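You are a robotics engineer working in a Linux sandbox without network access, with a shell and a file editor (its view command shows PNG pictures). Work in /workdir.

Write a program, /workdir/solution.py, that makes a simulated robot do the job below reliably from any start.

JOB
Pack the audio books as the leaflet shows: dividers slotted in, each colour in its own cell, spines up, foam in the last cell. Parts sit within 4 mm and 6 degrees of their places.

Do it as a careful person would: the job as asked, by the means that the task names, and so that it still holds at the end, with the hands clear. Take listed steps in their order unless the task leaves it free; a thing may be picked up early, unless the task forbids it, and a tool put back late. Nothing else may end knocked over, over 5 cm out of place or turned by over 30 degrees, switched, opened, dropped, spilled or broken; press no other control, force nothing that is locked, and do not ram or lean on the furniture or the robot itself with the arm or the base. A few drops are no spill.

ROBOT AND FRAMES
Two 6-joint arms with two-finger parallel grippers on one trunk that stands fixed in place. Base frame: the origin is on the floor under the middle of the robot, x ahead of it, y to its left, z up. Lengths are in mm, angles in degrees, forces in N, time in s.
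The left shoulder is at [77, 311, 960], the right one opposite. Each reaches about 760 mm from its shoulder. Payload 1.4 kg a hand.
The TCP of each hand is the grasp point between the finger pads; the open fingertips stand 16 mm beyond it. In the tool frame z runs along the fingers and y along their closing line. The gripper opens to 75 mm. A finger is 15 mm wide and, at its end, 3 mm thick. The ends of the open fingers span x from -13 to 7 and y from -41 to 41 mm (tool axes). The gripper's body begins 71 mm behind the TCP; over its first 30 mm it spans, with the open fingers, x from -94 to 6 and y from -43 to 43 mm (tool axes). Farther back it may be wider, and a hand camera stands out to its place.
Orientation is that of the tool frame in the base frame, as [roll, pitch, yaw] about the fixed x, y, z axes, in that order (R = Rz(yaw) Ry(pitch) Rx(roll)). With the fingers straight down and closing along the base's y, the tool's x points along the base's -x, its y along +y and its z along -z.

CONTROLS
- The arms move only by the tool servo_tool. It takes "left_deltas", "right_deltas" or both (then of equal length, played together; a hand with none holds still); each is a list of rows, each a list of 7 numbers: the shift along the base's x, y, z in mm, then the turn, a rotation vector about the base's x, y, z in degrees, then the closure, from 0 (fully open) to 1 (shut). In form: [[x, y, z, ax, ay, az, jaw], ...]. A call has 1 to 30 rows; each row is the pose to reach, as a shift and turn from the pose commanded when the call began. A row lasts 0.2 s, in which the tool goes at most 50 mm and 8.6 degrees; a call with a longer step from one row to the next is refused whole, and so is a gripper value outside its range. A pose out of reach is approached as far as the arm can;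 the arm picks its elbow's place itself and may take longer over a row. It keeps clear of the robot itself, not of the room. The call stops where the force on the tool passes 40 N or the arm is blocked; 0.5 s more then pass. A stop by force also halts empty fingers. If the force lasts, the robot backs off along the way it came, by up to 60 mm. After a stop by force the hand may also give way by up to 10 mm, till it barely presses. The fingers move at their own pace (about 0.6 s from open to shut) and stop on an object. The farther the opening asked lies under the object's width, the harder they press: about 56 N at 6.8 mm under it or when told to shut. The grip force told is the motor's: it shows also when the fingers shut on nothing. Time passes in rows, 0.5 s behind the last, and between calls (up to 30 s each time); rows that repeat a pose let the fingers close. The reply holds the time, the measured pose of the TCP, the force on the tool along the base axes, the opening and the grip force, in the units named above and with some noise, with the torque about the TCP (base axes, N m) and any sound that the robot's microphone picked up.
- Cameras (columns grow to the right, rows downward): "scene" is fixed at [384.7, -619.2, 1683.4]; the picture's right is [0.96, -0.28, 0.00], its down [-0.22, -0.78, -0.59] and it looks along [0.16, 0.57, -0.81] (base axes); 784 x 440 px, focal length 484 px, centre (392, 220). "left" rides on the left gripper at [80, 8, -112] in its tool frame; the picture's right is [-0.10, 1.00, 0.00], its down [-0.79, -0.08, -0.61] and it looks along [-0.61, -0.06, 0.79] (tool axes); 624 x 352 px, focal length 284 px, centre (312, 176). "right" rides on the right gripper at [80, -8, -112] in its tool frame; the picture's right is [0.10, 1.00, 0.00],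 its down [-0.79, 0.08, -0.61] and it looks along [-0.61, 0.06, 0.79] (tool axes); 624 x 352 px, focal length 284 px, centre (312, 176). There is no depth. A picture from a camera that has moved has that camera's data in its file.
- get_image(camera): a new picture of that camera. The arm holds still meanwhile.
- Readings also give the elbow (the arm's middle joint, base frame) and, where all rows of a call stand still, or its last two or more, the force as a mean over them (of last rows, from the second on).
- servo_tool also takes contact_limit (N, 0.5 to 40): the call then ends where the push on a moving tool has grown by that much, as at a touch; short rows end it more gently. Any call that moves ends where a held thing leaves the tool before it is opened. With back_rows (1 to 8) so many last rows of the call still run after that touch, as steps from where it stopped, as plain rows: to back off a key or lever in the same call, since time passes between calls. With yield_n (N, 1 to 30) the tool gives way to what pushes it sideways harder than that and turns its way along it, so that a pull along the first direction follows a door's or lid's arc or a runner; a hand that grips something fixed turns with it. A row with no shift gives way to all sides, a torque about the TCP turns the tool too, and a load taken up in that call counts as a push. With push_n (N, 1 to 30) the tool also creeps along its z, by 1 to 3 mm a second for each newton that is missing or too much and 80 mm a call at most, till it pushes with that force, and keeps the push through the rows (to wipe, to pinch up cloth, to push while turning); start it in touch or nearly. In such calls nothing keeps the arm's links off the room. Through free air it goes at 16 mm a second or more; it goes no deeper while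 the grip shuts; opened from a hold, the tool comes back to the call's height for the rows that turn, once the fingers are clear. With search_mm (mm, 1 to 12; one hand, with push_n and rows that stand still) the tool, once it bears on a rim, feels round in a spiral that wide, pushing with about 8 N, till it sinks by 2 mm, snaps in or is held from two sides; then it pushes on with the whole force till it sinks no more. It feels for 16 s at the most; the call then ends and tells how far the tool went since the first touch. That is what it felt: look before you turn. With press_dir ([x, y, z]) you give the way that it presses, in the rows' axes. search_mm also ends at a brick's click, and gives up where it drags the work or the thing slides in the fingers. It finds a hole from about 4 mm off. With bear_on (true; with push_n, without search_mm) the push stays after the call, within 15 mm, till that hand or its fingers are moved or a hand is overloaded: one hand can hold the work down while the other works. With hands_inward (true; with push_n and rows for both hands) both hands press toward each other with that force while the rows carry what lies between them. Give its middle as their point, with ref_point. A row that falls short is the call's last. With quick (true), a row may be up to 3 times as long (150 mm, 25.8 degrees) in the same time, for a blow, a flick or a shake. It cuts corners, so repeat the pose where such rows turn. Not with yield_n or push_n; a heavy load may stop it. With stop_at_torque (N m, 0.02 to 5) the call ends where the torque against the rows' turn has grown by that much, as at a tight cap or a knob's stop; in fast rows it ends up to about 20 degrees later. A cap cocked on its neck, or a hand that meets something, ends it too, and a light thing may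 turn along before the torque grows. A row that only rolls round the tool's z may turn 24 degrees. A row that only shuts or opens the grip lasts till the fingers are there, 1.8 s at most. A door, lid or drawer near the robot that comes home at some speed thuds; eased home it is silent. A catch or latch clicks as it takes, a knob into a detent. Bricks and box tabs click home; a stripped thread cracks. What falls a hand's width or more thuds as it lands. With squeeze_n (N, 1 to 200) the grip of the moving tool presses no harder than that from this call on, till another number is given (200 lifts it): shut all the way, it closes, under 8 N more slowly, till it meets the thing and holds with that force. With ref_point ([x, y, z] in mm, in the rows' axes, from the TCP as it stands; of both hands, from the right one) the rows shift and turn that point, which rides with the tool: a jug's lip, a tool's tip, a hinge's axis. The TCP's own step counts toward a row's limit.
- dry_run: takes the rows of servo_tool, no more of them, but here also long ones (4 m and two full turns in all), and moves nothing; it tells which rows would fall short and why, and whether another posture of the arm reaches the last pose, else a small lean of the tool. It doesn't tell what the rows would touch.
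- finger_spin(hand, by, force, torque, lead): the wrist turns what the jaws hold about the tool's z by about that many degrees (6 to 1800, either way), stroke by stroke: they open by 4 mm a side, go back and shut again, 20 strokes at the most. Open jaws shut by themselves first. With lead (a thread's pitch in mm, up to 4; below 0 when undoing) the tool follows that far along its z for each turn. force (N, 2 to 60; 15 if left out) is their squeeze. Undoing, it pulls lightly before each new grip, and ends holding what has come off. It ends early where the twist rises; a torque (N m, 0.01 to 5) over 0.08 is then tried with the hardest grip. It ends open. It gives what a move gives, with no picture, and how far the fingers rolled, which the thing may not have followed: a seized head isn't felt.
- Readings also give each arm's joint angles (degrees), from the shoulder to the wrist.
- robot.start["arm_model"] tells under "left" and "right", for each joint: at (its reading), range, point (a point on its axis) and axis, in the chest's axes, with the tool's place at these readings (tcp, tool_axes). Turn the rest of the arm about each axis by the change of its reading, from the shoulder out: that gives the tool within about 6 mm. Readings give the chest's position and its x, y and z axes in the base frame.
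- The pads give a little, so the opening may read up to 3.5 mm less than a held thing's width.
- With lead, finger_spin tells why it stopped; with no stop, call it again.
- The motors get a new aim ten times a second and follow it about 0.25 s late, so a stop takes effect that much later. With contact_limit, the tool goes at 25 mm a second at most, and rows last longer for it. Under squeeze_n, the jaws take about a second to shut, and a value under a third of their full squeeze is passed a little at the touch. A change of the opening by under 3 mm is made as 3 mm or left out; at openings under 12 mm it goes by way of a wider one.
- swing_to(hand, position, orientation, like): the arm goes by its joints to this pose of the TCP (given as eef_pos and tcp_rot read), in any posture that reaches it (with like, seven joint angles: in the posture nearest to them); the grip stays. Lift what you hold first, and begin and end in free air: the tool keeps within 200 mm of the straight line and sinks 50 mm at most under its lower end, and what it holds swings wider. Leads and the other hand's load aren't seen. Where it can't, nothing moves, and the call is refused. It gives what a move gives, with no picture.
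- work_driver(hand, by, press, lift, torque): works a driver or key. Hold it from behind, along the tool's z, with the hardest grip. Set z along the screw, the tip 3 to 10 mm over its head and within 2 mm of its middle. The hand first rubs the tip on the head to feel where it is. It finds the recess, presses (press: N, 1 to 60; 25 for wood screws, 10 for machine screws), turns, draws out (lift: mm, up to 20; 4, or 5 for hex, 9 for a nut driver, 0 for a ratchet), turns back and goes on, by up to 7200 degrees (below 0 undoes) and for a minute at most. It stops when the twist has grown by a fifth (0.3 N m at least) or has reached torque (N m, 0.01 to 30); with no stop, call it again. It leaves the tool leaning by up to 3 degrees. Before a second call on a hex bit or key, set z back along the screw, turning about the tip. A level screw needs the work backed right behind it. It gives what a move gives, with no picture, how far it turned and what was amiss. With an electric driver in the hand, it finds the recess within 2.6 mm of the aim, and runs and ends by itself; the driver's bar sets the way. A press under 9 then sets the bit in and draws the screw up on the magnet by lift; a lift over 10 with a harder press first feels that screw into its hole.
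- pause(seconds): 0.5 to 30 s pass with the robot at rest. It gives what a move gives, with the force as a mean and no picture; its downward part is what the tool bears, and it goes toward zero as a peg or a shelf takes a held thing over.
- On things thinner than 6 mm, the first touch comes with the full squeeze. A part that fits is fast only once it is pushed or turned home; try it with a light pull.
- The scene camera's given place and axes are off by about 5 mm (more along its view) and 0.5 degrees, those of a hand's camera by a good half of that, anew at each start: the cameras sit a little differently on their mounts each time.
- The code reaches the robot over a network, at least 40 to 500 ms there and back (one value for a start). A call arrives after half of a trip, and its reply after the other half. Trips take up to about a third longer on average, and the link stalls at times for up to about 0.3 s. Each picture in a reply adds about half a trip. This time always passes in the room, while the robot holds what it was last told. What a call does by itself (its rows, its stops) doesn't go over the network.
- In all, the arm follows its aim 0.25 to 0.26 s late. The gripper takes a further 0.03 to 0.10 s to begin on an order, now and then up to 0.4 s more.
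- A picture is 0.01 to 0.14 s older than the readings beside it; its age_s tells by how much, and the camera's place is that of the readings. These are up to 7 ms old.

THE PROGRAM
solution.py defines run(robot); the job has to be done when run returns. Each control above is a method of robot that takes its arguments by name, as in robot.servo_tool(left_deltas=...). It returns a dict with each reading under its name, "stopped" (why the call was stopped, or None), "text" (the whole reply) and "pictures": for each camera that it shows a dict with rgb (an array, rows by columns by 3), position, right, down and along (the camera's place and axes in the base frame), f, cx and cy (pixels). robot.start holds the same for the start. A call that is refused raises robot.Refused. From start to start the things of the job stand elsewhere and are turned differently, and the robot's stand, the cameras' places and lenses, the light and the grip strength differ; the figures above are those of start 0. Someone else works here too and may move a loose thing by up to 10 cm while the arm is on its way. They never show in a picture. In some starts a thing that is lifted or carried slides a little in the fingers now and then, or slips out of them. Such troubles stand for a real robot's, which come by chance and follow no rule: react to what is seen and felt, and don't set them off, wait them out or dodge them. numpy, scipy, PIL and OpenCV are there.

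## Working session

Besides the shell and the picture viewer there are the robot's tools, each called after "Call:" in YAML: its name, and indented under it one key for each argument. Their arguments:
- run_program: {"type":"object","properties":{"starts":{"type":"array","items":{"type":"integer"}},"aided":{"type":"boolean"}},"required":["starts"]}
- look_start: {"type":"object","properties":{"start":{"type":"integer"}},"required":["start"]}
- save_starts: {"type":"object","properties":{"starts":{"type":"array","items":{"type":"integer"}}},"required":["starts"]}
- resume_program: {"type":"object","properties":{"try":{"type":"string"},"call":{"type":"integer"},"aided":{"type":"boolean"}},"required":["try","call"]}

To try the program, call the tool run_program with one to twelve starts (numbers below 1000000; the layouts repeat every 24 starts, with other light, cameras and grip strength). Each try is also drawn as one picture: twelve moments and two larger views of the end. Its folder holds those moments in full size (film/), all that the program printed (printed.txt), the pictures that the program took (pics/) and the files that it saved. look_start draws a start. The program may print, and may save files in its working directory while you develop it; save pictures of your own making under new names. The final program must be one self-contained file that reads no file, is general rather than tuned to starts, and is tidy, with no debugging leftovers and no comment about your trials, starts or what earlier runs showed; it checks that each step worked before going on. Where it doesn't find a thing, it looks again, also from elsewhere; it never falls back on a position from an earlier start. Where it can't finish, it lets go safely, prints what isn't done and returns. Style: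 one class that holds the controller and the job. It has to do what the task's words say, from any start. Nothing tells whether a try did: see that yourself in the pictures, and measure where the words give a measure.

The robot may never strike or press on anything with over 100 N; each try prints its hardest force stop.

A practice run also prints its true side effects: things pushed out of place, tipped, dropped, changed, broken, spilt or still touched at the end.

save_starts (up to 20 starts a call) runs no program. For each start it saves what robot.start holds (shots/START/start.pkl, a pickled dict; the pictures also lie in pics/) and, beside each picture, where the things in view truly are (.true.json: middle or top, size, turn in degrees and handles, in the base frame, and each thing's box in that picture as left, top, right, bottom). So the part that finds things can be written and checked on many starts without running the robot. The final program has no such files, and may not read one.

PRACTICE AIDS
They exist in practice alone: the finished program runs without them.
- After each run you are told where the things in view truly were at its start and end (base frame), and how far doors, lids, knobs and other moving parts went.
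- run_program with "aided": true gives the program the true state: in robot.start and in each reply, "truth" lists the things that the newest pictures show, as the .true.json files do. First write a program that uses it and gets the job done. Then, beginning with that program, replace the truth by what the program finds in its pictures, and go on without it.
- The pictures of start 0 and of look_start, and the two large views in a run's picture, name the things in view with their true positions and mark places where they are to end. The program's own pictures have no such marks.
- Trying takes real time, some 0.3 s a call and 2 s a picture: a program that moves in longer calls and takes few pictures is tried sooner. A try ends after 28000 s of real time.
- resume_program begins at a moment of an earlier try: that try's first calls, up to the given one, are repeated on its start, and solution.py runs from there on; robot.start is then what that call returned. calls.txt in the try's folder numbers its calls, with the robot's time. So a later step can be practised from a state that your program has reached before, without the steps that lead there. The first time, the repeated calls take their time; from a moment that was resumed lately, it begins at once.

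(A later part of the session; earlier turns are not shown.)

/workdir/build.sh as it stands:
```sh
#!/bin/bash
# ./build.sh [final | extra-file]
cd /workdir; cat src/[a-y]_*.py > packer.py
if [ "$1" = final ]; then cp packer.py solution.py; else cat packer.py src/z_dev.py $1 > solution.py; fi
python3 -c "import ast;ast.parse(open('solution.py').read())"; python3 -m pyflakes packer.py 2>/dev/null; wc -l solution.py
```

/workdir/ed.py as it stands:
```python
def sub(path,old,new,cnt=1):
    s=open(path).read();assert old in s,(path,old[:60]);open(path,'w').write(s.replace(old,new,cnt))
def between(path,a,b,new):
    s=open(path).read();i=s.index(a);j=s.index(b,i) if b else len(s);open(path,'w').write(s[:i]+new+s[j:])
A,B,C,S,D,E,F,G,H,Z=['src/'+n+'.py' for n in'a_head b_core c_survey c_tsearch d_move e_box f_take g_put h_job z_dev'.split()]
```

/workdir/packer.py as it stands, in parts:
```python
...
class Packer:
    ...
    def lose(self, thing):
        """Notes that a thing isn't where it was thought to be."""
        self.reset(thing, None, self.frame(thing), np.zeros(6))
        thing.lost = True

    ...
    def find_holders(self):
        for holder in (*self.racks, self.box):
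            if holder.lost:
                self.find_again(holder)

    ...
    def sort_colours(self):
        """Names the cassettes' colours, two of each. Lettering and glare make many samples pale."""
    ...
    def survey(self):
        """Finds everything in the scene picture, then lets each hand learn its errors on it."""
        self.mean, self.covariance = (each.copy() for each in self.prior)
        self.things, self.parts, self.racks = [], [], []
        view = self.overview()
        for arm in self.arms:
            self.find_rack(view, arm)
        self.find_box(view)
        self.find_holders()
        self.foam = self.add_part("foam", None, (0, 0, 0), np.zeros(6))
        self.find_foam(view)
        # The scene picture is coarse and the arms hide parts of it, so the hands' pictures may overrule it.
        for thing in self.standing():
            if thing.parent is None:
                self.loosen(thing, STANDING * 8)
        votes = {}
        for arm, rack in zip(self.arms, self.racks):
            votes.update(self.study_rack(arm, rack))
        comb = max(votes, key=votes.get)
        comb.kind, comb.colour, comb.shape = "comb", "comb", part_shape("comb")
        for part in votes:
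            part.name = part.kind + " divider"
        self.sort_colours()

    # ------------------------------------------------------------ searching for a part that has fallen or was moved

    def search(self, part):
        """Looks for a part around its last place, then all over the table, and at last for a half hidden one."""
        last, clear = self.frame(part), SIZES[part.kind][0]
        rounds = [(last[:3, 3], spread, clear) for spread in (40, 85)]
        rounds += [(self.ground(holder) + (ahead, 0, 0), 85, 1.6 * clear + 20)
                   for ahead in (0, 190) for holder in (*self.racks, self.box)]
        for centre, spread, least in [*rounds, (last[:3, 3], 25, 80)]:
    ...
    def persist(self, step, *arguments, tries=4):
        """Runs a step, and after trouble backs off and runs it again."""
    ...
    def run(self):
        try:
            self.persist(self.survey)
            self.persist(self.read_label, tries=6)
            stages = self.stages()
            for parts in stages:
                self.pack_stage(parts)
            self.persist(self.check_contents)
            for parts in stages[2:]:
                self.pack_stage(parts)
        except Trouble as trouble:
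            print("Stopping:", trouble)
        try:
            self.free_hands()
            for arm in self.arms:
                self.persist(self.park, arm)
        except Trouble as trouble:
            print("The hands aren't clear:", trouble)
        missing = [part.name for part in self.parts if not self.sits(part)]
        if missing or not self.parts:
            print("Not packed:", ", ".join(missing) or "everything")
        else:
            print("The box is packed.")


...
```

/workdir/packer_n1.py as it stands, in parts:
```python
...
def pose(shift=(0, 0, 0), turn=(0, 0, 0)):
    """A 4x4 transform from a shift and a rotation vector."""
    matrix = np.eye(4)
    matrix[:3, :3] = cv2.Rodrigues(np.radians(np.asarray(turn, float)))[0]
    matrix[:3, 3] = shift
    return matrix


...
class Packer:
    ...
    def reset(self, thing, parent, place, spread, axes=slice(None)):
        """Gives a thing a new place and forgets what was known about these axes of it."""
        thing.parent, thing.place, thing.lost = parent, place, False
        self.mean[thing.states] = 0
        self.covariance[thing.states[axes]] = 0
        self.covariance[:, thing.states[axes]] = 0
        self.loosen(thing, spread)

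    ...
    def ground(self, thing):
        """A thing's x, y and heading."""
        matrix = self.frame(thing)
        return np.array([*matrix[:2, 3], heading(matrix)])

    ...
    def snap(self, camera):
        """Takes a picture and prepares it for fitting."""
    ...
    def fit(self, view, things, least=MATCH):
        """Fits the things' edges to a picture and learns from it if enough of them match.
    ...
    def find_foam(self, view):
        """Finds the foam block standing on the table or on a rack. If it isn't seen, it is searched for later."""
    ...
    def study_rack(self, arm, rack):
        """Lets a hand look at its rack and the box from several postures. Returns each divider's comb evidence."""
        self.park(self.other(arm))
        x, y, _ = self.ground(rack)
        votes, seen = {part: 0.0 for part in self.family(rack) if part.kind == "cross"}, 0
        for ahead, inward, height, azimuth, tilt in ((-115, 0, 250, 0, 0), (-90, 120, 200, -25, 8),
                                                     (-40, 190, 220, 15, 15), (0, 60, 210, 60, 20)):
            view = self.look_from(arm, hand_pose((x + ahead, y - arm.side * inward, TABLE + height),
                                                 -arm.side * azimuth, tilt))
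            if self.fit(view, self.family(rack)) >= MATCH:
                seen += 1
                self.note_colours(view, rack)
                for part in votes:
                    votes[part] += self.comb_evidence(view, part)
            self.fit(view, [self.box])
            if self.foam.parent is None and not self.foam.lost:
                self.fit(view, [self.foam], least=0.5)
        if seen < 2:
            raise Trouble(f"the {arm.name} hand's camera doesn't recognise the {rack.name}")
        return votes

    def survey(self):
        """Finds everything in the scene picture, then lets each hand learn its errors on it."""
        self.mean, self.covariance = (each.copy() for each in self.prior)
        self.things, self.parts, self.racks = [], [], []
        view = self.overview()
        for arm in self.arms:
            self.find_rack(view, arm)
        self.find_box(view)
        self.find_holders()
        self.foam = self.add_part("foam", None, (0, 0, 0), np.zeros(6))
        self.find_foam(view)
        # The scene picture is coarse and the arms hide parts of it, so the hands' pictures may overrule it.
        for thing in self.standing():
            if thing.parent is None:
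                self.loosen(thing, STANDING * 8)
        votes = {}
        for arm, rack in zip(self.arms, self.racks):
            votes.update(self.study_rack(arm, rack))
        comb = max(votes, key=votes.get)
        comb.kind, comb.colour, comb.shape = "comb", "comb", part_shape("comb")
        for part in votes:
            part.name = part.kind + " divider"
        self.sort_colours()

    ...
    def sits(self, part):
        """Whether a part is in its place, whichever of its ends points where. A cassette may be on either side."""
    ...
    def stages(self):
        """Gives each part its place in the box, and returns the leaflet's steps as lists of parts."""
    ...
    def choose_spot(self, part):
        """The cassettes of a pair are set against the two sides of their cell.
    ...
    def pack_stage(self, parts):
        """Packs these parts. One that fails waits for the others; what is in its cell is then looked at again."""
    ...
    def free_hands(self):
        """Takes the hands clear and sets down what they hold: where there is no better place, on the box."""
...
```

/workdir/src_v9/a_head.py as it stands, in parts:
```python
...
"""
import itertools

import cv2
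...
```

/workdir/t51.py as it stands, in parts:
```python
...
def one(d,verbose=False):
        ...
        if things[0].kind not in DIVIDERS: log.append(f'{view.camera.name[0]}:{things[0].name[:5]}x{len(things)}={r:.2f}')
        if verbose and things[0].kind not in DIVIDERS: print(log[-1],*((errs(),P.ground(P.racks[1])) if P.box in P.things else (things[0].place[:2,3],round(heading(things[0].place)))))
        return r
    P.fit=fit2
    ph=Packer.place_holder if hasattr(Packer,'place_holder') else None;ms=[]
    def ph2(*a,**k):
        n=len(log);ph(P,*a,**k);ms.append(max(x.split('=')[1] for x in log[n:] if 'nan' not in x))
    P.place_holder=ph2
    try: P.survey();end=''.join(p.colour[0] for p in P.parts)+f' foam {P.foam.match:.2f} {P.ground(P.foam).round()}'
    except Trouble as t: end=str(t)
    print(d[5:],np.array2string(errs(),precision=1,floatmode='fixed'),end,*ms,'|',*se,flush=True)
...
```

```bash
cd /workdir && cat > e1.py <<'E'
from ed import *
sub(C,'''                self.fit(view, [self.foam], least=0.5)
        if seen < 2:''','''                self.fit(view, [self.foam], least=0.5)
            self.foam.sightings.append(self.foam.match)
        if seen < 2:''')
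sub(C,'''        self.find_foam(view)
        # The scene''','''        self.foam.sightings = []
        self.find_foam(view)
        # The scene''')
E
PYTHONPATH=. python3 e1.py && ./build.sh && sed -i "s/foam {P.foam.match:.2f} /foam {np.array(P.foam.sightings).round(2)} /" t51.py && (ls -d runs/049_start* runs/047_start* | xargs python3 t51.py > o1.txt 2>&1 & ls -d runs/050_start* runs/048_start* runs/040_start427 runs/043_start446 | xargs python3 t51.py > o2.txt 2>&1; wait); cat o1.txt o2.txt | sed 's/ \[.*\] [a-z]* foam/ /; s/|.*//' | cut -c1-110
```

```text
2322 solution.py
047_start494  [0.81 0.74 0.74 0.48 0.7   nan  nan 0.59] [647. 246. -45.] 0.67 0.76 0.59 
047_start496  [0.68 0.71 0.62 0.58 0.61 0.3   nan 0.6 ] [717. 251. -41.] 0.74 0.77 0.70 
047_start499  [ nan 0.44 0.38 0.45 0.61  nan 0.26 0.63] [536. 236. -57.] 0.72 0.73 0.73 
049_start516  [0.72 0.67 0.66 0.64 0.77  nan  nan 0.8 ] [637. 284. -38.] 0.67 0.68 0.70 
049_start517  [0.8  0.46 0.44 0.36 0.36 0.36 0.36 0.36] [559. 271.   1.] 0.62 0.73 0.68 
049_start518  [0.76 0.72 0.71 0.32 0.65  nan  nan 0.61] [645. 247. -44.] 0.68 0.68 0.64 
049_start519  [0.45 0.51 0.26 0.11 0.51  nan 0.49 0.54] [620. 238. -37.] 0.66 0.70 0.61 
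049_start520  [0.75 0.82 0.79 0.7  0.7  0.06  nan 0.68] [716. 251. -42.] 0.65 0.76 0.72 
049_start521  [0.77 0.65 0.61 0.58 0.58 0.58 0.58 0.58] [564. 221.  -1.] 0.70 0.76 0.72 
049_start522  [0.8  0.75 0.83 0.63 0.55  nan  nan 0.61] [649. 217.  31.] 0.60 0.66 0.67 
049_start523  [ nan 0.46 0.43 0.57 0.41  nan 0.32 0.52] [540. 238. -52.] 0.67 0.77 0.79 
049_start524  [0.81 0.9  0.48 0.66 0.9  0.3   nan 0.82] [704. 245. -89.] 0.71 0.67 0.69 
049_start525  [0.81 0.57 0.72 0.67 0.5   nan  nan 0.54] [717. 296.  42.] 0.64 0.71 0.61 
049_start526  [0.85 0.67 0.44 0.69 0.69 0.69 0.69 0.69] [556. 215.   0.] 0.57 0.72 0.68 
049_start527  [0.72 0.91 0.87 0.64 0.84  nan  nan 0.8 ] [708. 273. -76.] 0.70 0.73 0.71 
040_start427  [ nan 0.43 0.44 0.55 0.39  nan 0.38 0.51] [538. 234. -52.] 0.72 0.76 0.73 
043_start446  [0.54 0.42 0.36 0.34 0.26  nan 0.33 0.27] [592. 260.  45.] 0.65 0.63 0.62 
050_start528  [0.81 0.77 0.77 0.64 0.49  nan  nan 0.46] [682. 227.  38.] 0.65 0.72 0.62 
050_start529  [0.97 0.98 0.97 0.69  nan 0.63  nan 0.87] [729. 211.  84.] 0.76 0.79 0.70 
050_start530  [0.81 0.67 0.82 0.72 0.35  nan 0.49 0.58] [451. 211.  10.] 0.71 0.81 0.72 
050_start531  [0.82 0.86  nan 0.8  0.2   nan  nan 0.59] [ 728. -138.  -12.] 0.65 0.70 0.71 
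050_start532  [ nan 0.76 0.69 0.7  0.34  nan 0.3  0.46] [538. 218. -11.] 0.73 0.76 0.70 
050_start533  [0.81 0.65 0.75 0.71  nan  nan 0.59 0.74] [448. 222.  -5.] 0.67 0.75 0.65 
050_start534  [ nan  nan  nan  nan 0.09 0.23 0.14 0.02] [ 478. -269.    3.] 0.72 0.73 0.63 
050_start535  [0.98 0.96 0.95 0.8  0.75  nan  nan 0.53] [732. 275.  82.] 0.78 0.77 0.76 
050_start536  [0.8  0.8  0.79 0.73 0.53  nan  nan 0.5 ] [608. 201.  41.] 0.65 0.70 0.68 
050_start537  [0.72 0.53 0.57 0.56 0.55  nan  nan 0.65] [647. 190.  28.] 0.70 0.74 0.71 
050_start538  [0.87 0.86 0.77 0.79 0.21  nan  nan 0.04] [722. 299.  67.] 0.70 0.75 0.62 
050_start539  [0.97 0.89 0.89 0.83 0.73  nan  nan 0.76] [596. 267.  82.] 0.65 0.72 0.63 ls: cannot access 'runs/048_start*': No such file or directory
```

```bash
cd /workdir && cat > e1.py <<'E'
from ed import *
sub(C,'''            self.foam.sightings.append(self.foam.match)
''','''            self.foam.best_match = np.fmax(self.foam.best_match, self.foam.match)
''')
sub(C,'''        self.foam.sightings = []
''','''        self.foam.best_match = 0.0
''')
sub(C,'''            part.name = part.kind + " divider"
        self.sort_colours()
''','''            part.name = part.kind + " divider"
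        self.sort_colours()
        if self.foam.best_match < 0.4:
            self.lose(self.foam)

    def seek_foam(self):
        """Searches for the foam at once if the survey has missed it, so that the hands keep clear of it."""
        self.find_holders()
        if self.foam.lost:
            self.search(self.foam)
''')
sub(H,'''            self.persist(self.survey)
''','''            self.persist(self.survey)
            with contextlib.suppress(Trouble):
                self.persist(self.seek_foam, tries=2)
''')
sub(A,'import itertools\n','import contextlib\nimport itertools\n')
E
PYTHONPATH=. python3 e1.py && ./build.sh && python3 lint.py packer.py; sed -i "s/foam {np.array(P.foam.sightings).round(2)} /foam {P.foam.best_match:.2f} /" t51.py; sed -n 1,40p src/a_head.py; cat src/z_dev.py; cat build.sh
```

```text
2333 solution.py
unused top []
unused methods Record ['__init__']
unused methods Trouble []
unused methods Postponed []
unused methods Packer ['__init__']
attrs never read []
long [] triple blank 0 double in class 0
"""Packs the audio book box as its leaflet shows.

The box is slid between the two racks, where both hands reach it. The comb and
the cross dividers are slotted in, the cassettes go into their cells by colour
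and the foam block goes in last.

All things are modelled as sets of cuboids, whose edges are fitted to the
pictures. One Kalman filter holds the poses of the things together with the
errors of the arms and cameras. Lengths are in mm, angles in degrees.
"""
import contextlib
import itertools

import cv2
import numpy as np
from scipy.optimize import linear_sum_assignment
from scipy.spatial import ConvexHull
from scipy.spatial.transform import Rotation

TABLE = 740.0
BOX_HALF = (124.2, 90.3)
RIM, FLOOR, WALL, LINER, GROOVE, PITCH = 57.0, 9.0, 5.8, 4.2, 5.0, 41.0
RACK_HALF = (135.0, 125.0)
BOARD = 6.0
PLINTH = (165.0, 858.0)  # the front and the top of the robot's body, with a margin
SIZES = {"cassette": (109.0, 17.0, 70.0), "foam": (108.0, 34.0, 68.0),
         "comb": (167.0, 3.0, 48.0), "cross": (235.0, 3.0, 48.0)}

# The leaflet's rows, from left to right as seen from the label.
BACK_ROW = ("red", "yellow", "blue", "white")
FRONT_ROW = ("green", "orange", "purple", "foam")
SHADES = {"red": (170, 35, 35), "yellow": (205, 170, 30), "blue": (35, 75, 170),
          "white": (200, 200, 195), "green": (30, 120, 60), "orange": (215, 105, 30),
          "purple": (95, 45, 145)}
# Shade, brightness against the picture's light parts, and the leeway of both, where not as for a coloured cassette.
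LOOKS = {"box": ((170, 125, 75), -0.6, 0.2, 0.8), "foam": ((50, 52, 57), -1.3, 0.16, 0.5),
         "comb": ((110, 109, 108), -0.6, 0.15, 0.9), "cross": ((110, 109, 108), -0.6, 0.15, 0.9),
         "white": (SHADES["white"], 0.1, 0.16, 0.5)}

DIVIDERS = ("comb", "cross")


# ---- dev hooks
import pickle,sys,types,time,os,traceback,gzip
np.set_printoptions(precision=1,suppress=True,linewidth=200)
_m=types.ModuleType('packer_rec');sys.modules['packer_rec']=_m;_m.Record=Record;Record.__module__='packer_rec'
_n=[0,0,0];_snap=Packer.snap;_fit=Packer.fit;_refine=Packer.refine;_last=[]
def _snap2(self,camera):
    v=_snap(self,camera);_n[0]+=1;v.id=_n[0];return v
def _refine2(self,*a):
    r=_refine(self,*a);_last.append(r);return r
def _save(view):
    if not hasattr(view,'saved'):
        view.saved=1;cv2.imwrite(f'view{view.id:03d}.png',np.dstack([view.rgb[...,::-1].astype(np.uint8),255-view.hidden.astype(np.uint8)]))
    return Record(**{k_:v for k_,v in view.__dict__.items() if k_ in('camera','focal','centre','id','eye')})
def _st(self): return {k_:v for k_,v in self.__dict__.items() if k_!='robot'}
def _fit2(self,view,things,*a,**k):
    _n[1]+=1
    with gzip.open(f'fit{_n[1]:03d}.pkl','wb',1) as f: pickle.dump((_st(self),_save(view),things,a,k),f)
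    _last.clear();m=_fit(self,view,things,*a,**k);r=max(_last,key=lambda r:r.score) if _last else None
    print(f'      fit {_n[1]} view {view.id} {view.camera.name} {things[0].kind}x{len(things)} m={m:.2f}',f'z={np.linalg.norm(r.guess):.1f}' if hasattr(r,'guess') else '')
    return m
Packer.snap=_snap2;Packer.fit=_fit2;Packer.refine=_refine2
def _after(name,text):
    old=getattr(Packer,name)
    def new(self,*a,**k):
        r=old(self,*a,**k);t=text(self,r,*a,**k)
        if t: print(t)
        return r
    setattr(Packer,name,new)
def _held(s,arm):
    p=s.load(arm)
    if p is None or p is s.box: return ''
    h=SIZES[p.kind][0]/2;return ' '.join(map(str,apply(s.relative(p,s.box),[(-h,0,0),(h,0,0)])))
_after('watch',lambda s,r,p,**k:f'   seen {_held(s,p.parent)} in hand {twist(s.relative(p.parent,p))} #{s.robot.n}')
for _w in('settle','wiggle','glide','shift'): _after(_w,lambda s,r,arm,*a,_w=_w,**k:_held(s,arm) and f'   {_w} {_held(s,arm)} #{s.robot.n}')
_after('inspect',lambda s,r,p,arm:f'INSPECT {p.name} m={p.match:.2f} {twist(inverse(s.goal(p,arm))@s.relative(p,s.box))} {s.sits(p)} #{s.robot.n}')
def _opt(r): return f'{r.arm.name} at={r.hand[:3,3]} tilt={np.degrees(np.arcsin(r.hand[0,2])):.0f} lean={r.lean} roll={r.roll} open={r.opening:.0f} serves={r.serves} cost={r.cost:.0f}'
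_after('choose_grip',lambda s,r,p:f'GRIP {p.name} '+(f'{_opt(r)} #{s.robot.n}' if r else 'none'))
_after('hand_over',lambda s,r,p:f'HANDOVER {p.name} {_opt(p.grip)} #{s.robot.n}')
_after('regrip',lambda s,r,p:f'REGRIP {p.name} {_opt(p.grip)} #{s.robot.n}')
_after('set_down',lambda s,r,p:f'SETDOWN {p.name} {twist(s.frame(p))} #{s.robot.n}')
_after('check_contents',lambda s,r:'FINAL '+' | '.join(f'{p.colour[:3]} {p.match:.2f} {int(p.lost)} {twist(inverse(s.goal(p))@s.relative(p,s.box))[:3]}' for p in s.parts))
_after('drag',lambda s,r,p:f'DRAG {r} {p.name} to {twist(s.frame(p))[:3]} #{s.robot.n}')
_after('close',lambda s,r,arm,*a:f'   closed {r}')
_after('wall_grip',lambda s,r,poses:'WALL none' if r is None else f'WALL {r[0].name} {twist(r[1])} {r[2]}/{len(poses)} from {s.ground(s.box)} #{s.robot.n}')
_after('read_label',lambda s,r:f'LABEL {s.label_side} box {s.ground(s.box)} #{s.robot.n}')
_after('survey',lambda s,r:f'SURVEY box {s.ground(s.box)} foam {s.ground(s.foam)} {s.foam.match:.2f} '+' '.join(p.colour[:3] for p in s.parts))
_after('place_holder',lambda s,r,v,t,*a,**k:f'   place {t.name} {s.ground(t)} {t.lost}')
_after('locate',lambda s,r,p,*a:f'FOUND {r>SIZES[p.kind][0]} {r:.0f} {p.name} {twist(s.frame(p))} m={p.match:.2f}')
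_drive=Packer.drive
def _drive2(s,arm,aims,pace=40.,rest=1):
    r=_drive(s,arm,aims,pace,rest)
    if sys._getframe(1).f_code.co_name=='settle': print('      try',twist(inverse(aims[-1])@arm.reading),arm.trim)
    return r
Packer.drive=_drive2
def _dump(s,r,part,centre):
    _n[2]+=1
    with gzip.open(f'search{_n[2]:02d}.pkl','wb',1) as f: pickle.dump((_st(s),[_save(v) for v in r],part,centre,s.robot.truth),f)
    return f'SEARCH {_n[2]} {part.name} {centre}'
_after('search_views',_dump)
class _Tap:
    def __init__(s,r): s.r=r;s.start=r.start;s.Refused=r.Refused;s.n=0;s.truth=None
    def __getattr__(s,name):
        def call(**k):
            rep=getattr(s.r,name)(**k);s.n+=1;s.truth=rep.get('truth',s.truth)
            if name=='get_image' and 'truth' in rep: open('truth.txt','a').write(repr((s.n,k['camera'],rep['truth']))+'\n')
            if name=='servo_tool':
                odd=[l for l in rep['text'].split('\n') if not l.startswith(('clock','left_','right_','chest','stops so far')) and 'allow a turn' not in l]
                if odd or rep['stopped']: print('   !! call',s.n,rep['clock'],' | '.join(odd)[:170],[rep[a+'_eef_pos'] for a in('left','right') if a+'_deltas' in k])
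            return rep
        return call
def _main(P): P.run()
#EXTRA
def run(robot):
    with open('log.txt','w',buffering=1) as f:
        old=sys.stdout;sys.stdout=f
        try: _main(Packer(_Tap(robot)))
        except Exception: traceback.print_exc(file=f)
        finally: sys.stdout=old
#!/bin/bash
# ./build.sh [final | extra-file]
cd /workdir; cat src/[a-y]_*.py > packer.py
if [ "$1" = final ]; then cp packer.py solution.py; else cat packer.py src/z_dev.py $1 > solution.py; fi
python3 -c "import ast;ast.parse(open('solution.py').read())"; python3 -m pyflakes packer.py 2>/dev/null; wc -l solution.py
```

```bash
cd /workdir && cat src/d_move.py
```

```text
    # ------------------------------------------------------------ moving

    PLAY = np.array([0.2, 0.86, 0.47, 0.36, 0.35, 0.28])  # how far a moving joint trails its command
    SAG = np.array([0, -0.14, 0, -0.1, 0, 0])
    JITTER = np.array([0.14, 0.3, 0.6, 0.54, 0.26, 0.26])  # smaller steps get only a part of the lead

    def send(self, arm, aims, pace=40.0, rest=1, **options):
        """Runs through commanded poses in straight lines and rests some rows. Returns whether all rows were run."""
        rows, last = [], arm.command
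        for aim in aims:
            step = offset(last, aim).reshape(2, 3)
            count = int(np.max(np.linalg.norm(step, axis=1) / (pace, min(6.5, pace / 2)))) + 1
            rows += [moved(last, *step * k / count) for k in range(1, count + 1)]
            last = aim
        rows += [last] * rest
        for first in range(0, len(rows), 30):
            batch, before = rows[first:first + 30], arm.reading
            reply = self.robot.servo_tool(**self.deltas(arm, batch), **options)
            for each in self.arms:
                self.take_reading(each, reply)
            arm.command = batch[-1]
            if reply["stopped"]:
                arm.command, arm.trim = arm.reading, np.zeros(6)
            load, loose = self.load(arm), "left the tool" in reply["text"]
            if load and (loose or arm.width < 0.4 * arm.held):
                self.lose(load)
                back = (before - arm.reading)[:2, 3]
                load.place[:2, 3] += back * min(1, OVERRUN / (np.linalg.norm(back) + 1))
                raise Trouble(f"the {load.name} slipped out of the fingers")
            if loose:
                return False
            if reply["stopped"]:
                raise Trouble(f"the {arm.name} hand ran into something")
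            if "as far as" in reply["text"]:
                self.anchor(arm)
                return False
        return True

    def anchor(self, arm):
        """After a row that fell short, the commanded pose isn't known. This commands one just within reach."""
        arm.command, arm.trim = moved(arm.reading, 6 * self.inward(arm, arm.reading)), np.zeros(6)
        turn = Rotation.from_matrix(arm.command[:3, :3]).as_euler("xyz", degrees=True)
        try:
            self.take_reading(arm, self.robot.swing_to(hand=arm.name, position=arm.command[:3, 3].tolist(),
                                                       orientation=turn.tolist(), like=arm.posture))
        except self.robot.Refused:
            arm.command = arm.reading

    @staticmethod
    def inward(arm, hand):
        """The level direction from a hand's pose to its shoulder."""
        way = (arm.pivots[0] - hand[:3, 3]) * (1, 1, 0)
        return way / np.linalg.norm(way)

    @staticmethod
    def deltas(arm, poses):
        closure = np.clip(1 - arm.opening / OPENING, 0, 1)
        rows = [[*offset(arm.command, each), closure] for each in poses]
        return {arm.name + "_deltas": np.round(rows, 3).tolist()}

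    def drive(self, arm, aims, pace=40.0, rest=1):
        """Takes the hand through poses as they are read. Each joint is led by as much as it trails."""
        commands, last = [], arm.reading
        for aim in aims:
            rates = self.jacobian(arm, self.solve(arm, aim)[0])
            steps = np.linalg.lstsq(rates, offset(last, aim), rcond=None)[0]
            lead = rates @ (self.SAG + self.PLAY * np.clip(steps / self.JITTER, -1, 1)) + arm.trim
            commands += [moved(each, lead[:3], lead[3:]) for each in (last, aim)]
            last = aim
        return self.send(arm, commands, pace, rest)

    def shift(self, arm, step, pace=8.0):
        self.drive(arm, [moved(arm.reading, step)], pace)

    def set_jaws(self, arm, opening, **options):
        """Opens or shuts the fingers. A part that turns between them can end the call before they are there."""
        arm.opening = opening
        for _ in range(3):
            if self.send(arm, [arm.command], **options):
                break

    def travel(self, arm, goal, opening=OPENING, askew=0.0):
        """Goes to a true pose: up to a safe height, across (turned askew, if asked), and down.

        An empty hand takes this opening.
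        """
        if not self.load(arm):
            arm.opening = opening
        start, end, aims = self.frame(arm), self.as_read(arm, goal), []
        if np.abs(offset(start, goal) * (1, 1, 0, 2, 2, 2)).max() > 22:
            ends = [self.as_read(arm, self.lifted(arm, hand)) for hand in (start, goal)]
            first, last = (self.solve(arm, aim)[0] for aim in ends)
            shares = np.linspace(0, 1, 2 + int(np.abs(last - first).max() / 30))[1:-1]
            for share in (0.1, 0.45, 0.8) if askew else shares:
                angles = first + share * (last - first)
                hand = self.true_pose(arm, angles, self.chain(arm, angles)[0], self.mean[arm.states])
                aims.append(self.as_read(arm, self.lifted(arm, moved(hand, turn=(0, 0, askew)))))
            low = [self.headroom(arm, hand) > 5 for hand in (start, goal)]
            aims = ends[:1] * int(low[0]) + aims + ends[1:] * int(low[1])
        for skipped in range(len(aims) + 1):
            arrived = self.drive(arm, aims[skipped:] + [end], rest=5)
            if arrived or self.headroom(arm, self.frame(arm)) > 20 + SLIDE * bool(self.load(arm)):
                break
        miss = offset(arm.reading, end)
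        if np.abs(miss).max() > (45 if arrived else 25):
            raise Trouble(f"the {arm.name} hand can't go where it should")
        if arrived and np.abs(miss).max() > 7:
            arm.command = moved(arm.command, -miss[:3], -miss[3:])
            self.drive(arm, [end], rest=3)

    def headroom(self, arm, hand):
        """How far this pose has to be raised for the hand and its load to pass over everything."""
        points = [apply(hand, np.vstack(hand_hulls(arm.opening)))]
        points += [apply(hand @ self.relative(part, arm), corners(part.shape)) - (0, 0, SLIDE)
                   for part in self.family(arm)[1:]]
        return CRUISE - np.vstack(points)[:, 2].min()

    def lifted(self, arm, hand):
        """This pose at the safe height or above, and as much nearer as the arm needs there."""
        return self.within_reach(arm, moved(hand, (0, 0, max(self.headroom(arm, hand), 0))), spare=2)

    def rise(self, arm, least=0.0):
        """Goes up to the safe height, and at least this far. It goes straight as far as the arm can."""
        hand = self.frame(arm)
        height = max(self.headroom(arm, hand) + 5, least)
        if height > 5:
            self.glide(arm, [self.within_reach(arm, moved(hand, (0, 0, up)), spare=0)
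                             for up in (min(0.8 * height, 50), height)], pace=12)

    def settle(self, arm, goal, across, other, point=(0, 0, 0)):
        """Corrects the hand in free air till a point of it is near its place: across the fingers, and otherwise."""
        target, scatter = self.as_read(arm, goal), np.repeat((1.5, 0.3), 3)
        for leeway in np.linspace(1, 2, 12):
            miss = np.abs(apply(inverse(target) @ arm.reading, point) - point) / (other, across, other)
            if max(miss.max(), np.abs(offset(arm.reading, target)[3:]).max() / 0.6) < leeway:
                return
            if not self.drive(arm, [target], pace=8):
                break
            step = offset(arm.reading, target)
            change = 0.7 * step - 0.5 * np.clip(step, -scatter, scatter)
            arm.trim = np.clip(arm.trim + change, -10 * scatter, 10 * scatter)
        if np.abs(offset(arm.reading, target)).max() > 6:
            arm.trim = np.zeros(6)
            raise Trouble(f"the {arm.name} hand doesn't get to its place")

    def glide(self, arm, goals, pace=5.0):
        """Goes through true poses. Returns by how much the hand stays over the last one."""
        correction = self.as_read(arm, goals[-1]) @ inverse(goals[-1])
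        self.drive(arm, [correction @ goal for goal in goals], pace)
        return self.frame(arm)[2, 3] - goals[-1][2, 3]

    def push(self, arm, goal, tolerance=0.0, point=(0, 0, 0), tries=4, pace=5.0):
        """Goes to a pose against resistance: each try adds to the command what is still missing."""
        target = self.as_read(arm, goal)
        for _ in range(tries):
            step = offset(arm.reading, target)
            self.send(arm, [moved(arm.command, step[:3], step[3:])], pace)
            if np.all(np.abs(apply(arm.reading, point) - apply(target, point)) < tolerance):
                break

    def wiggle(self, arm, point, shift, turn, sink):
        """Circles and turns about a point of the hand, wider and wider, while bearing down."""
        centre, aims = apply(arm.reading, point), []
        for k in range(1, 15):
            size, angle = min(k / 10, (14 - k) / 2, 1), k * 2 * np.pi / 5
            step = (size * shift * np.cos(angle), size * shift * np.sin(angle), -sink * min(k / 3, 1))
            swivel = (0, 0, size * turn * np.sin(k * np.pi / 2))
            aims.append(pose(centre + step, swivel) @ pose(-centre) @ arm.reading)
        self.drive(arm, aims)

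    def can_run(self, arm, goals):
        """Asks the robot whether the hand can pass through these true poses."""
        correction = arm.reading @ inverse(self.frame(arm))
        reply = self.robot.dry_run(**self.deltas(arm, [correction @ goal for goal in goals]))
        return "short" not in reply["text"]

    def distance(self, points, thing):
        """About how near these points come to a thing."""
        local = apply(inverse(self.frame(thing)), points)[:, None]
        return np.maximum(thing.shape[:, 0] - local, local - thing.shape[:, 1]).max(2).min(initial=np.inf)

    def room_for(self, points, ignored=None):
        """The least distance from these points to the table and to all things but one."""
        low = points[points[:, 2] < CRUISE + 30]
        return min(points[:, 2].min() - TABLE,
                   *(self.distance(low, thing) for thing in self.standing() if thing is not ignored))

    def other(self, arm):
        return self.arms[arm is self.arms[0]]

    def nearest_arm(self, point):
        return min(self.arms, key=lambda arm: (bool(self.load(arm)), np.linalg.norm(arm.pivots[0, :2] - point[:2])))

    def within_reach(self, arm, hand, spare=6):
        """This pose in the air, drawn as much nearer as the arm needs, and lower where it is high up."""
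        for _ in range(20):
            if self.joint_slack(arm, hand) > spare:
                break
            hand = moved(hand, 10 * self.inward(arm, hand) - (0, 0, 4 * (self.headroom(arm, hand) < -30)))
        return hand

    def look_from(self, arm, hand):
        self.travel(arm, self.within_reach(arm, hand))
        return self.snap(arm.camera)

    def look_at(self, arm, point, turn=0.0, distance=300.0):
        """A picture of a place, with the hand turned aside from the arm's direction."""
        x, y = point[:2] - arm.pivots[0, :2]
        tilt = np.clip((np.hypot(x, y) - 430) / 8, 0, 35) + abs(turn) / 5
        hand = hand_pose((*point[:2], TABLE + 25), np.degrees(np.arctan2(y, x)) + turn, tilt)
        hand = hand @ pose((0.42 * distance - 80, 0, 112 - 0.91 * distance))
        return self.look_from(arm, moved(hand, (0, 0, max(self.headroom(arm, hand) + 20, 0))))

    def stand_by(self, arm, part=None, visited=None):
        """Takes a hand beside the box, from where its camera sees a face of the part that the other one packs.

        It is parked instead if the other hand is too near that post, or is about to visit a point too near it.
        """
        spot = part.spot * (1, 0.6) if part else (0, 0)
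        azimuth = -arm.side * (48 if part and part.kind == "comb" else 88)
        post = pose((*apply(self.frame(self.box), (*spot, 0))[:2], TABLE), (0, 0, azimuth))
        post = self.within_reach(arm, post @ hand_pose((-228, 0, 235), 0, 32))
        busy = [self.frame(self.other(arm))[1, 3]] + ([] if visited is None else [visited[1]])
        if min(arm.side * (post[1, 3] - np.array(busy))) < 175:
            self.park(arm)
        elif np.abs(offset(self.frame(arm), post)).max() > 25:
            self.travel(arm, post)

    def park(self, arm):
        place = hand_pose((270, arm.side * 440, 1000))
        if np.abs(offset(self.frame(arm), place)).max() > 25:
            self.travel(arm, place)

    def back_off(self):
        """Takes both hands straight up, out of whatever they are in."""
        for arm in self.arms:
            if self.load(arm) is self.box is not None:
                self.lose(self.box)
            if arm.opening == 0 and not self.load(arm):
                self.set_jaws(arm, min(max(arm.width, arm.held) + 16, OPENING))
            self.rise(arm)

    def persist(self, step, *arguments, tries=4):
        """Runs a step, and after trouble backs off and runs it again."""
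        for attempt in range(1, tries + 1):
            try:
                if attempt > 1:
                    self.back_off()
                return step(*arguments)
            except (Trouble, self.robot.Refused, ValueError) as trouble:
                if attempt == tries or isinstance(trouble, Postponed):
                    raise Trouble(str(trouble)) from None
                print("Trying again:", trouble)
```

```bash
cd /workdir && cat > x_unl.py <<'E'
def _main(P):
    P.persist(P.survey)
    print('TRUEFOAM',P.ground(P.foam),P.foam.best_match)
    P.reset(P.foam,None,pose((478,-269,746)),np.zeros(6));P.lose(P.foam)
    with contextlib.suppress(Trouble):
        P.persist(P.seek_foam,tries=2)
    print('SOUGHT',P.ground(P.foam),P.foam.lost)
    P.persist(P.read_label,tries=6)
    st=P.stages()
    part=st[0][0]
    P.choose_spot(part)
    P.persist(P.fetch,part)
    P.persist(P.unload,part.parent)
    print('UNLOADED',P.robot.n)
    P.free_hands()
    for arm in P.arms: P.persist(P.park,arm)
    P.snap(P.scene)
    try: P.pack_stage(st[0])
    except Trouble as t: print('END',t)
    for arm in P.arms: P.persist(P.park,arm)
    print('DONE',P.sits(part))
E
./build.sh x_unl.py
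```

```text
2354 solution.py
```

Call:
run_program:
  starts: [534,523,531,521,538]

```text
start 534: the program ran to its end; ended at 488 s after 172 calls; force stops 0; side effects: none; picture: runs/051_start534/film.png
truly, at the start (base frame, mm): cassette box middle [598.0, 40.0, 768.0], turned -106.0 degrees; comb divider middle [395.0, 392.0, 770.0], turned 0.0 degrees; cross divider middle [395.0, 432.0, 770.0], turned 0.0 degrees; cross divider middle [395.0, -332.0, 770.0], turned 0.0 degrees; cross divider middle [395.0, -372.0, 770.0], turned 0.0 degrees; boxed cassette middle [329.0, -205.0, 781.0], turned -90.0 degrees; boxed cassette middle [461.0, 345.0, 781.0], turned -90.0 degrees; boxed cassette middle [461.0, -285.0, 781.0], turned -90.0 degrees; boxed cassette middle [461.0, 305.0, 781.0], turned -90.0 degrees; boxed cassette middle [329.0, -245.0, 781.0], turned -90.0 degrees; boxed cassette middle [329.0, 345.0, 781.0], turned -90.0 degrees; boxed cassette middle [329.0, -285.0, 781.0], turned -90.0 degrees; boxed cassette middle [461.0, 265.0, 781.0], turned -90.0 degrees; boxed cassette middle [329.0, 305.0, 781.0], turned -90.0 degrees; boxed cassette middle [461.0, -205.0, 781.0], turned -90.0 degrees; boxed cassette middle [329.0, -165.0, 781.0], turned -90.0 degrees
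truly, at the end (base frame, mm): cassette box middle [419.0, 2.0, 768.0], turned -90.0 degrees; comb divider middle [419.0, 2.0, 773.0], turned -90.0 degrees; cross divider middle [395.0, 429.0, 770.0], turned 0.0 degrees; cross divider middle [395.0, -332.0, 770.0], turned 0.0 degrees; cross divider middle [395.0, -372.0, 770.0], turned 0.0 degrees; boxed cassette middle [329.0, -205.0, 781.0], turned -90.0 degrees; boxed cassette middle [461.0, 344.0, 781.0], turned -90.0 degrees; boxed cassette middle [461.0, -285.0, 781.0], turned -90.0 degrees; boxed cassette middle [461.0, 304.0, 781.0], turned -90.0 degrees; boxed cassette middle [329.0, -245.0, 781.0], turned -90.0 degrees; boxed cassette middle [329.0, -285.0, 781.0], turned -90.0 degrees; boxed cassette middle [461.0, 264.0, 781.0], turned -90.0 degrees; boxed cassette middle [461.0, -205.0, 781.0], turned -90.0 degrees; boxed cassette middle [329.0, -165.0, 781.0], turned -90.0 degrees; boxed cassette middle [461.0, -245.0, 781.0], turned -90.0 degrees; cassette rack middle [395.0, 324.0, 750.0], turned -90.0 degrees

start 523: the program ran to its end; ended at 342 s after 137 calls; force stops 0; side effects: none; picture: runs/051_start523/film.png
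truly, at the start (base frame, mm): cassette box middle [598.0, 53.0, 768.0], turned 79.0 degrees; comb divider middle [445.0, 442.0, 770.0], turned 0.0 degrees; cross divider middle [445.0, 482.0, 770.0], turned 0.0 degrees; cross divider middle [445.0, -282.0, 770.0], turned 0.0 degrees; cross divider middle [445.0, -322.0, 770.0], turned 0.0 degrees; boxed cassette middle [379.0, -155.0, 781.0], turned -90.0 degrees; boxed cassette middle [511.0, 395.0, 781.0], turned -90.0 degrees; boxed cassette middle [511.0, -235.0, 781.0], turned -90.0 degrees; boxed cassette middle [511.0, 355.0, 781.0], turned -90.0 degrees; boxed cassette middle [379.0, -195.0, 781.0], turned -90.0 degrees; boxed cassette middle [379.0, 395.0, 781.0], turned -90.0 degrees; boxed cassette middle [379.0, -235.0, 781.0], turned -90.0 degrees; boxed cassette middle [511.0, 315.0, 781.0], turned -90.0 degrees; boxed cassette middle [379.0, 355.0, 781.0], turned -90.0 degrees; boxed cassette middle [511.0, -155.0, 781.0], turned -90.0 degrees; boxed cassette middle [379.0, -115.0, 781.0], turned -90.0 degrees
truly, at the end (base frame, mm): cassette box middle [420.0, 26.0, 768.0], turned 92.0 degrees; comb divider middle [418.0, 26.0, 773.0], turned 92.0 degrees; cross divider middle [445.0, 482.0, 770.0], turned 0.0 degrees; cross divider middle [445.0, -282.0, 770.0], turned 0.0 degrees; cross divider middle [445.0, -322.0, 770.0], turned 0.0 degrees; boxed cassette middle [379.0, -155.0, 781.0], turned -90.0 degrees; boxed cassette middle [511.0, 395.0, 781.0], turned -90.0 degrees; boxed cassette middle [511.0, -235.0, 781.0], turned -90.0 degrees; boxed cassette middle [511.0, 355.0, 781.0], turned -90.0 degrees; boxed cassette middle [379.0, -195.0, 781.0], turned -90.0 degrees; boxed cassette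 middle [379.0, 395.0, 781.0], turned -90.0 degrees; boxed cassette middle [379.0, -235.0, 781.0], turned -90.0 degrees; boxed cassette middle [511.0, 315.0, 781.0], turned -90.0 degrees; boxed cassette middle [379.0, 355.0, 781.0], turned -90.0 degrees; boxed cassette middle [511.0, -155.0, 781.0], turned -90.0 degrees; boxed cassette middle [379.0, -115.0, 781.0], turned -90.0 degrees

start 531: the program ran to its end; ended at 316 s after 132 calls; force stops 0; side effects: none; picture: runs/051_start531/film.png
truly, at the start (base frame, mm): cassette box middle [623.0, 49.0, 768.0], turned -101.0 degrees; comb divider middle [495.0, 392.0, 770.0], turned 0.0 degrees; cross divider middle [495.0, 432.0, 770.0], turned 0.0 degrees; cross divider middle [495.0, -332.0, 770.0], turned 0.0 degrees; cross divider middle [495.0, -372.0, 770.0], turned 0.0 degrees; boxed cassette middle [429.0, -205.0, 781.0], turned -90.0 degrees; boxed cassette middle [561.0, 345.0, 781.0], turned -90.0 degrees; boxed cassette middle [561.0, -285.0, 781.0], turned -90.0 degrees; boxed cassette middle [561.0, 305.0, 781.0], turned -90.0 degrees; boxed cassette middle [429.0, -245.0, 781.0], turned -90.0 degrees; boxed cassette middle [429.0, 345.0, 781.0], turned -90.0 degrees; boxed cassette middle [429.0, -285.0, 781.0], turned -90.0 degrees; boxed cassette middle [561.0, 265.0, 781.0], turned -90.0 degrees; boxed cassette middle [429.0, 305.0, 781.0], turned -90.0 degrees; boxed cassette middle [561.0, -205.0, 781.0], turned -90.0 degrees; boxed cassette middle [429.0, -165.0, 781.0], turned -90.0 degrees
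truly, at the end (base frame, mm): cassette box middle [452.0, 7.0, 768.0], turned -89.0 degrees; comb divider middle [451.0, 7.0, 773.0], turned -89.0 degrees; cross divider middle [495.0, 432.0, 770.0], turned 0.0 degrees; cross divider middle [495.0, -332.0, 770.0], turned 0.0 degrees; cross divider middle [495.0, -372.0, 770.0], turned 0.0 degrees; boxed cassette middle [429.0, -205.0, 781.0], turned -90.0 degrees; boxed cassette middle [561.0, 345.0, 781.0], turned -90.0 degrees; boxed cassette middle [561.0, -285.0, 781.0], turned -90.0 degrees; boxed cassette middle [561.0, 305.0, 781.0], turned -90.0 degrees; boxed cassette middle [429.0, -245.0, 781.0], turned -90.0 degrees; boxed cassette middle [429.0, 345.0, 781.0], turned -90.0 degrees; boxed cassette middle [429.0, -285.0, 781.0], turned -90.0 degrees; boxed cassette middle [561.0, 265.0, 781.0], turned -90.0 degrees; boxed cassette middle [429.0, 305.0, 781.0], turned -90.0 degrees; boxed cassette middle [561.0, -205.0, 781.0], turned -90.0 degrees; boxed cassette middle [429.0, -165.0, 781.0], turned -90.0 degrees

start 521: the program ran to its end; ended at 320 s after 132 calls; force stops 0; side effects: none; picture: runs/051_start521/film.png
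truly, at the start (base frame, mm): cassette box middle [630.0, 28.0, 768.0], turned 167.0 degrees; comb divider middle [495.0, 392.0, 770.0], turned 0.0 degrees; cross divider middle [495.0, 432.0, 770.0], turned 0.0 degrees; cross divider middle [495.0, -332.0, 770.0], turned 0.0 degrees; cross divider middle [495.0, -372.0, 770.0], turned 0.0 degrees; boxed cassette middle [429.0, -205.0, 781.0], turned -90.0 degrees; boxed cassette middle [561.0, 345.0, 781.0], turned -90.0 degrees; boxed cassette middle [561.0, -285.0, 781.0], turned -90.0 degrees; boxed cassette middle [561.0, 305.0, 781.0], turned -90.0 degrees; boxed cassette middle [429.0, -245.0, 781.0], turned -90.0 degrees; boxed cassette middle [429.0, 345.0, 781.0], turned -90.0 degrees; boxed cassette middle [429.0, -285.0, 781.0], turned -90.0 degrees; boxed cassette middle [561.0, 265.0, 781.0], turned -90.0 degrees; boxed cassette middle [429.0, 305.0, 781.0], turned -90.0 degrees; boxed cassette middle [561.0, -205.0, 781.0], turned -90.0 degrees; boxed cassette middle [429.0, -165.0, 781.0], turned -90.0 degrees
truly, at the end (base frame, mm): cassette box middle [451.0, -4.0, 768.0], turned 90.0 degrees; comb divider middle [450.0, -4.0, 773.0], turned -90.0 degrees; cross divider middle [495.0, 432.0, 770.0], turned 0.0 degrees; cross divider middle [495.0, -332.0, 770.0], turned 0.0 degrees; cross divider middle [495.0, -372.0, 770.0], turned 0.0 degrees; boxed cassette middle [429.0, -205.0, 781.0], turned -90.0 degrees; boxed cassette middle [561.0, 345.0, 781.0], turned -90.0 degrees; boxed cassette middle [561.0, -285.0, 781.0], turned -90.0 degrees; boxed cassette middle [561.0, 305.0, 781.0], turned -90.0 degrees; boxed cassette middle [429.0, -245.0, 781.0], turned -90.0 degrees; boxed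 cassette middle [429.0, 345.0, 781.0], turned -90.0 degrees; boxed cassette middle [429.0, -285.0, 781.0], turned -90.0 degrees; boxed cassette middle [561.0, 265.0, 781.0], turned -90.0 degrees; boxed cassette middle [429.0, 305.0, 781.0], turned -90.0 degrees; boxed cassette middle [561.0, -205.0, 781.0], turned -90.0 degrees; boxed cassette middle [429.0, -165.0, 781.0], turned -90.0 degrees

start 538: the program ran to its end; ended at 336 s after 116 calls; force stops 0; side effects: none; picture: runs/051_start538/film.png
truly, at the start (base frame, mm): cassette box middle [636.0, 51.0, 768.0], turned -91.0 degrees; comb divider middle [495.0, 442.0, 770.0], turned 0.0 degrees; cross divider middle [495.0, 482.0, 770.0], turned 0.0 degrees; cross divider middle [495.0, -282.0, 770.0], turned 0.0 degrees; cross divider middle [495.0, -322.0, 770.0], turned 0.0 degrees; boxed cassette middle [429.0, -155.0, 781.0], turned -90.0 degrees; boxed cassette middle [561.0, 395.0, 781.0], turned -90.0 degrees; boxed cassette middle [561.0, -235.0, 781.0], turned -90.0 degrees; boxed cassette middle [561.0, 355.0, 781.0], turned -90.0 degrees; boxed cassette middle [429.0, -195.0, 781.0], turned -90.0 degrees; boxed cassette middle [429.0, 395.0, 781.0], turned -90.0 degrees; boxed cassette middle [429.0, -235.0, 781.0], turned -90.0 degrees; boxed cassette middle [561.0, 315.0, 781.0], turned -90.0 degrees; boxed cassette middle [429.0, 355.0, 781.0], turned -90.0 degrees; boxed cassette middle [561.0, -155.0, 781.0], turned -90.0 degrees; boxed cassette middle [429.0, -115.0, 781.0], turned -90.0 degrees
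truly, at the end (base frame, mm): cassette box middle [452.0, 22.0, 768.0], turned -89.0 degrees; comb divider middle [452.0, 22.0, 773.0], turned -89.0 degrees; cross divider middle [495.0, 482.0, 770.0], turned 0.0 degrees; cross divider middle [495.0, -282.0, 770.0], turned 0.0 degrees; cross divider middle [495.0, -322.0, 770.0], turned 0.0 degrees; boxed cassette middle [429.0, -155.0, 781.0], turned -90.0 degrees; boxed cassette middle [561.0, 395.0, 781.0], turned -90.0 degrees; boxed cassette middle [561.0, -235.0, 781.0], turned -90.0 degrees; boxed cassette middle [561.0, 355.0, 781.0], turned -90.0 degrees; boxed cassette middle [429.0, -195.0, 781.0], turned -90.0 degrees; boxed cassette middle [429.0, 395.0, 781.0], turned -90.0 degrees; boxed cassette middle [429.0, -235.0, 781.0], turned -90.0 degrees; boxed cassette middle [561.0, 315.0, 781.0], turned -90.0 degrees; boxed cassette middle [429.0, 355.0, 781.0], turned -90.0 degrees; boxed cassette middle [561.0, -155.0, 781.0], turned -90.0 degrees; boxed cassette middle [429.0, -115.0, 781.0], turned -90.0 degrees
```

```bash
cd /workdir && for d in runs/051_start*; do echo == $d; grep "TRUEFOAM\|SOUGHT\|FOUND\|UNLOADED\|Trying\|DONE\|END\|!!\|Left\|Traceback\|INSPECT\|HANDOVER\|REGRIP" $d/log.txt | cut -c1-150; done
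```

```text
== runs/051_start521
TRUEFOAM [565.5 222.   -0.9] 0.6743425404699537
FOUND False -21 foam [ 310.1 -267.   746.3    9.3    2.9   89.2] m=nan
FOUND True 130 foam [ 275.2 -292.2  762.9  -85.4    9.5    7.9] m=nan
SOUGHT [ 275.2 -292.2   -0.6] False
UNLOADED 79
FOUND True 1643 comb divider [456.2   3.4 750.8 -89.4  -0.2   0.2] m=0.83
HANDOVER comb divider right at=[-62.    0.   46.8] tilt=8 lean=0 roll=0 open=22 serves=True cost=8 #111
INSPECT comb divider m=0.83 [ 1.7 -0.7 -1.2 -1.3 -0.5 -0.2] True #130
DONE True
== runs/051_start523
TRUEFOAM [540.8 238.9 -52.1] 0.5962599949722598
FOUND False -36 foam [ 577.6 -375.5  766.    17.   -28.6   -0.8] m=0.21
FOUND False 59 foam [ 636.9 -452.8  761.7  -86.8   -1.5   -1.6] m=0.23
FOUND True 1031 foam [544.6 243.  743.8   6.    2.6 -51. ] m=0.73
SOUGHT [544.6 243.  -50.9] False
UNLOADED 85
FOUND True 1654 comb divider [414.3  30.7 750.6 -88.8  -0.5   0.8] m=0.28
HANDOVER comb divider right at=[-62.    0.   47.3] tilt=32 lean=0 roll=0 open=22 serves=True cost=32 #116
INSPECT comb divider m=0.75 [ 0.3  1.1  0.1  0.3  0.3 -0.3] True #135
DONE True
== runs/051_start531
TRUEFOAM [ 729.3 -138.6  -12.1] 0.8286488625801182
FOUND False -131 foam [ 583.1 -204.4  860.6  -75.6   34.    17.7] m=nan
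FOUND True 192 foam [ 731.8 -136.7  739.1    1.3   -0.7  -12.1] m=0.25
SOUGHT [ 731.8 -136.7  -12.1] False
UNLOADED 76
FOUND True 1592 comb divider [455.9   1.5 750.7 -89.2   0.6  -0.6] m=0.66
HANDOVER comb divider right at=[-62.    0.   46.8] tilt=8 lean=0 roll=0 open=22 serves=True cost=8 #108
INSPECT comb divider m=0.83 [-0.8  0.5  0.3 -0.3 -0.1 -0.2] True #130
DONE True
== runs/051_start534
TRUEFOAM [ 456.3 -261.8    0.4] 0.4752798783937722
FOUND False -331 foam [ 618.9 -161.   783.9   70.5   30.1  -22.7] m=0.04
FOUND False -133 foam [ 772.9 -361.4  770.2    9.9   31.4   36. ] m=nan
FOUND True 550 foam [452.5 219.5 745.2   0.8  -0.3  -0. ] m=0.55
SOUGHT [452.5 219.5  -0. ] False
UNLOADED 92
FOUND True 1871 comb divider [404.    5.6 751.3 -90.4  -0.3   0. ] m=0.79
Trying again: the comb divider can't be passed to the other hand
Trying again: the comb divider can't be passed to the other hand
HANDOVER comb divider left at=[-62.    0.   46.8] tilt=8 lean=0 roll=0 open=22 serves=True cost=8 #151
INSPECT comb divider m=0.76 [ 0.5  0.2 -0.  -0.  -0.2  0.1] True #170
DONE True
== runs/051_start538
TRUEFOAM [720.5 299.2  66.9] 0.8838319749256733
FOUND False -298 foam [ 669.7 -236.7  824.5  -30.9   -7.2    6. ] m=0.05
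FOUND False -6 foam [ 504.9 -530.9  750.9  -36.1   -5.4    1.5] m=0.41
FOUND True 748 foam [719.9 300.  737.9   0.3  -0.3  66.6] m=0.84
SOUGHT [719.9 300.   66.6] False
UNLOADED 82
FOUND True 1041 comb divider [437.   23.2 750.4   0.8   0.   -0.4] m=0.31
INSPECT comb divider m=0.61 [-1.1 -0.4  0.8 -1.  -0.4  0. ] True #114
DONE True
```

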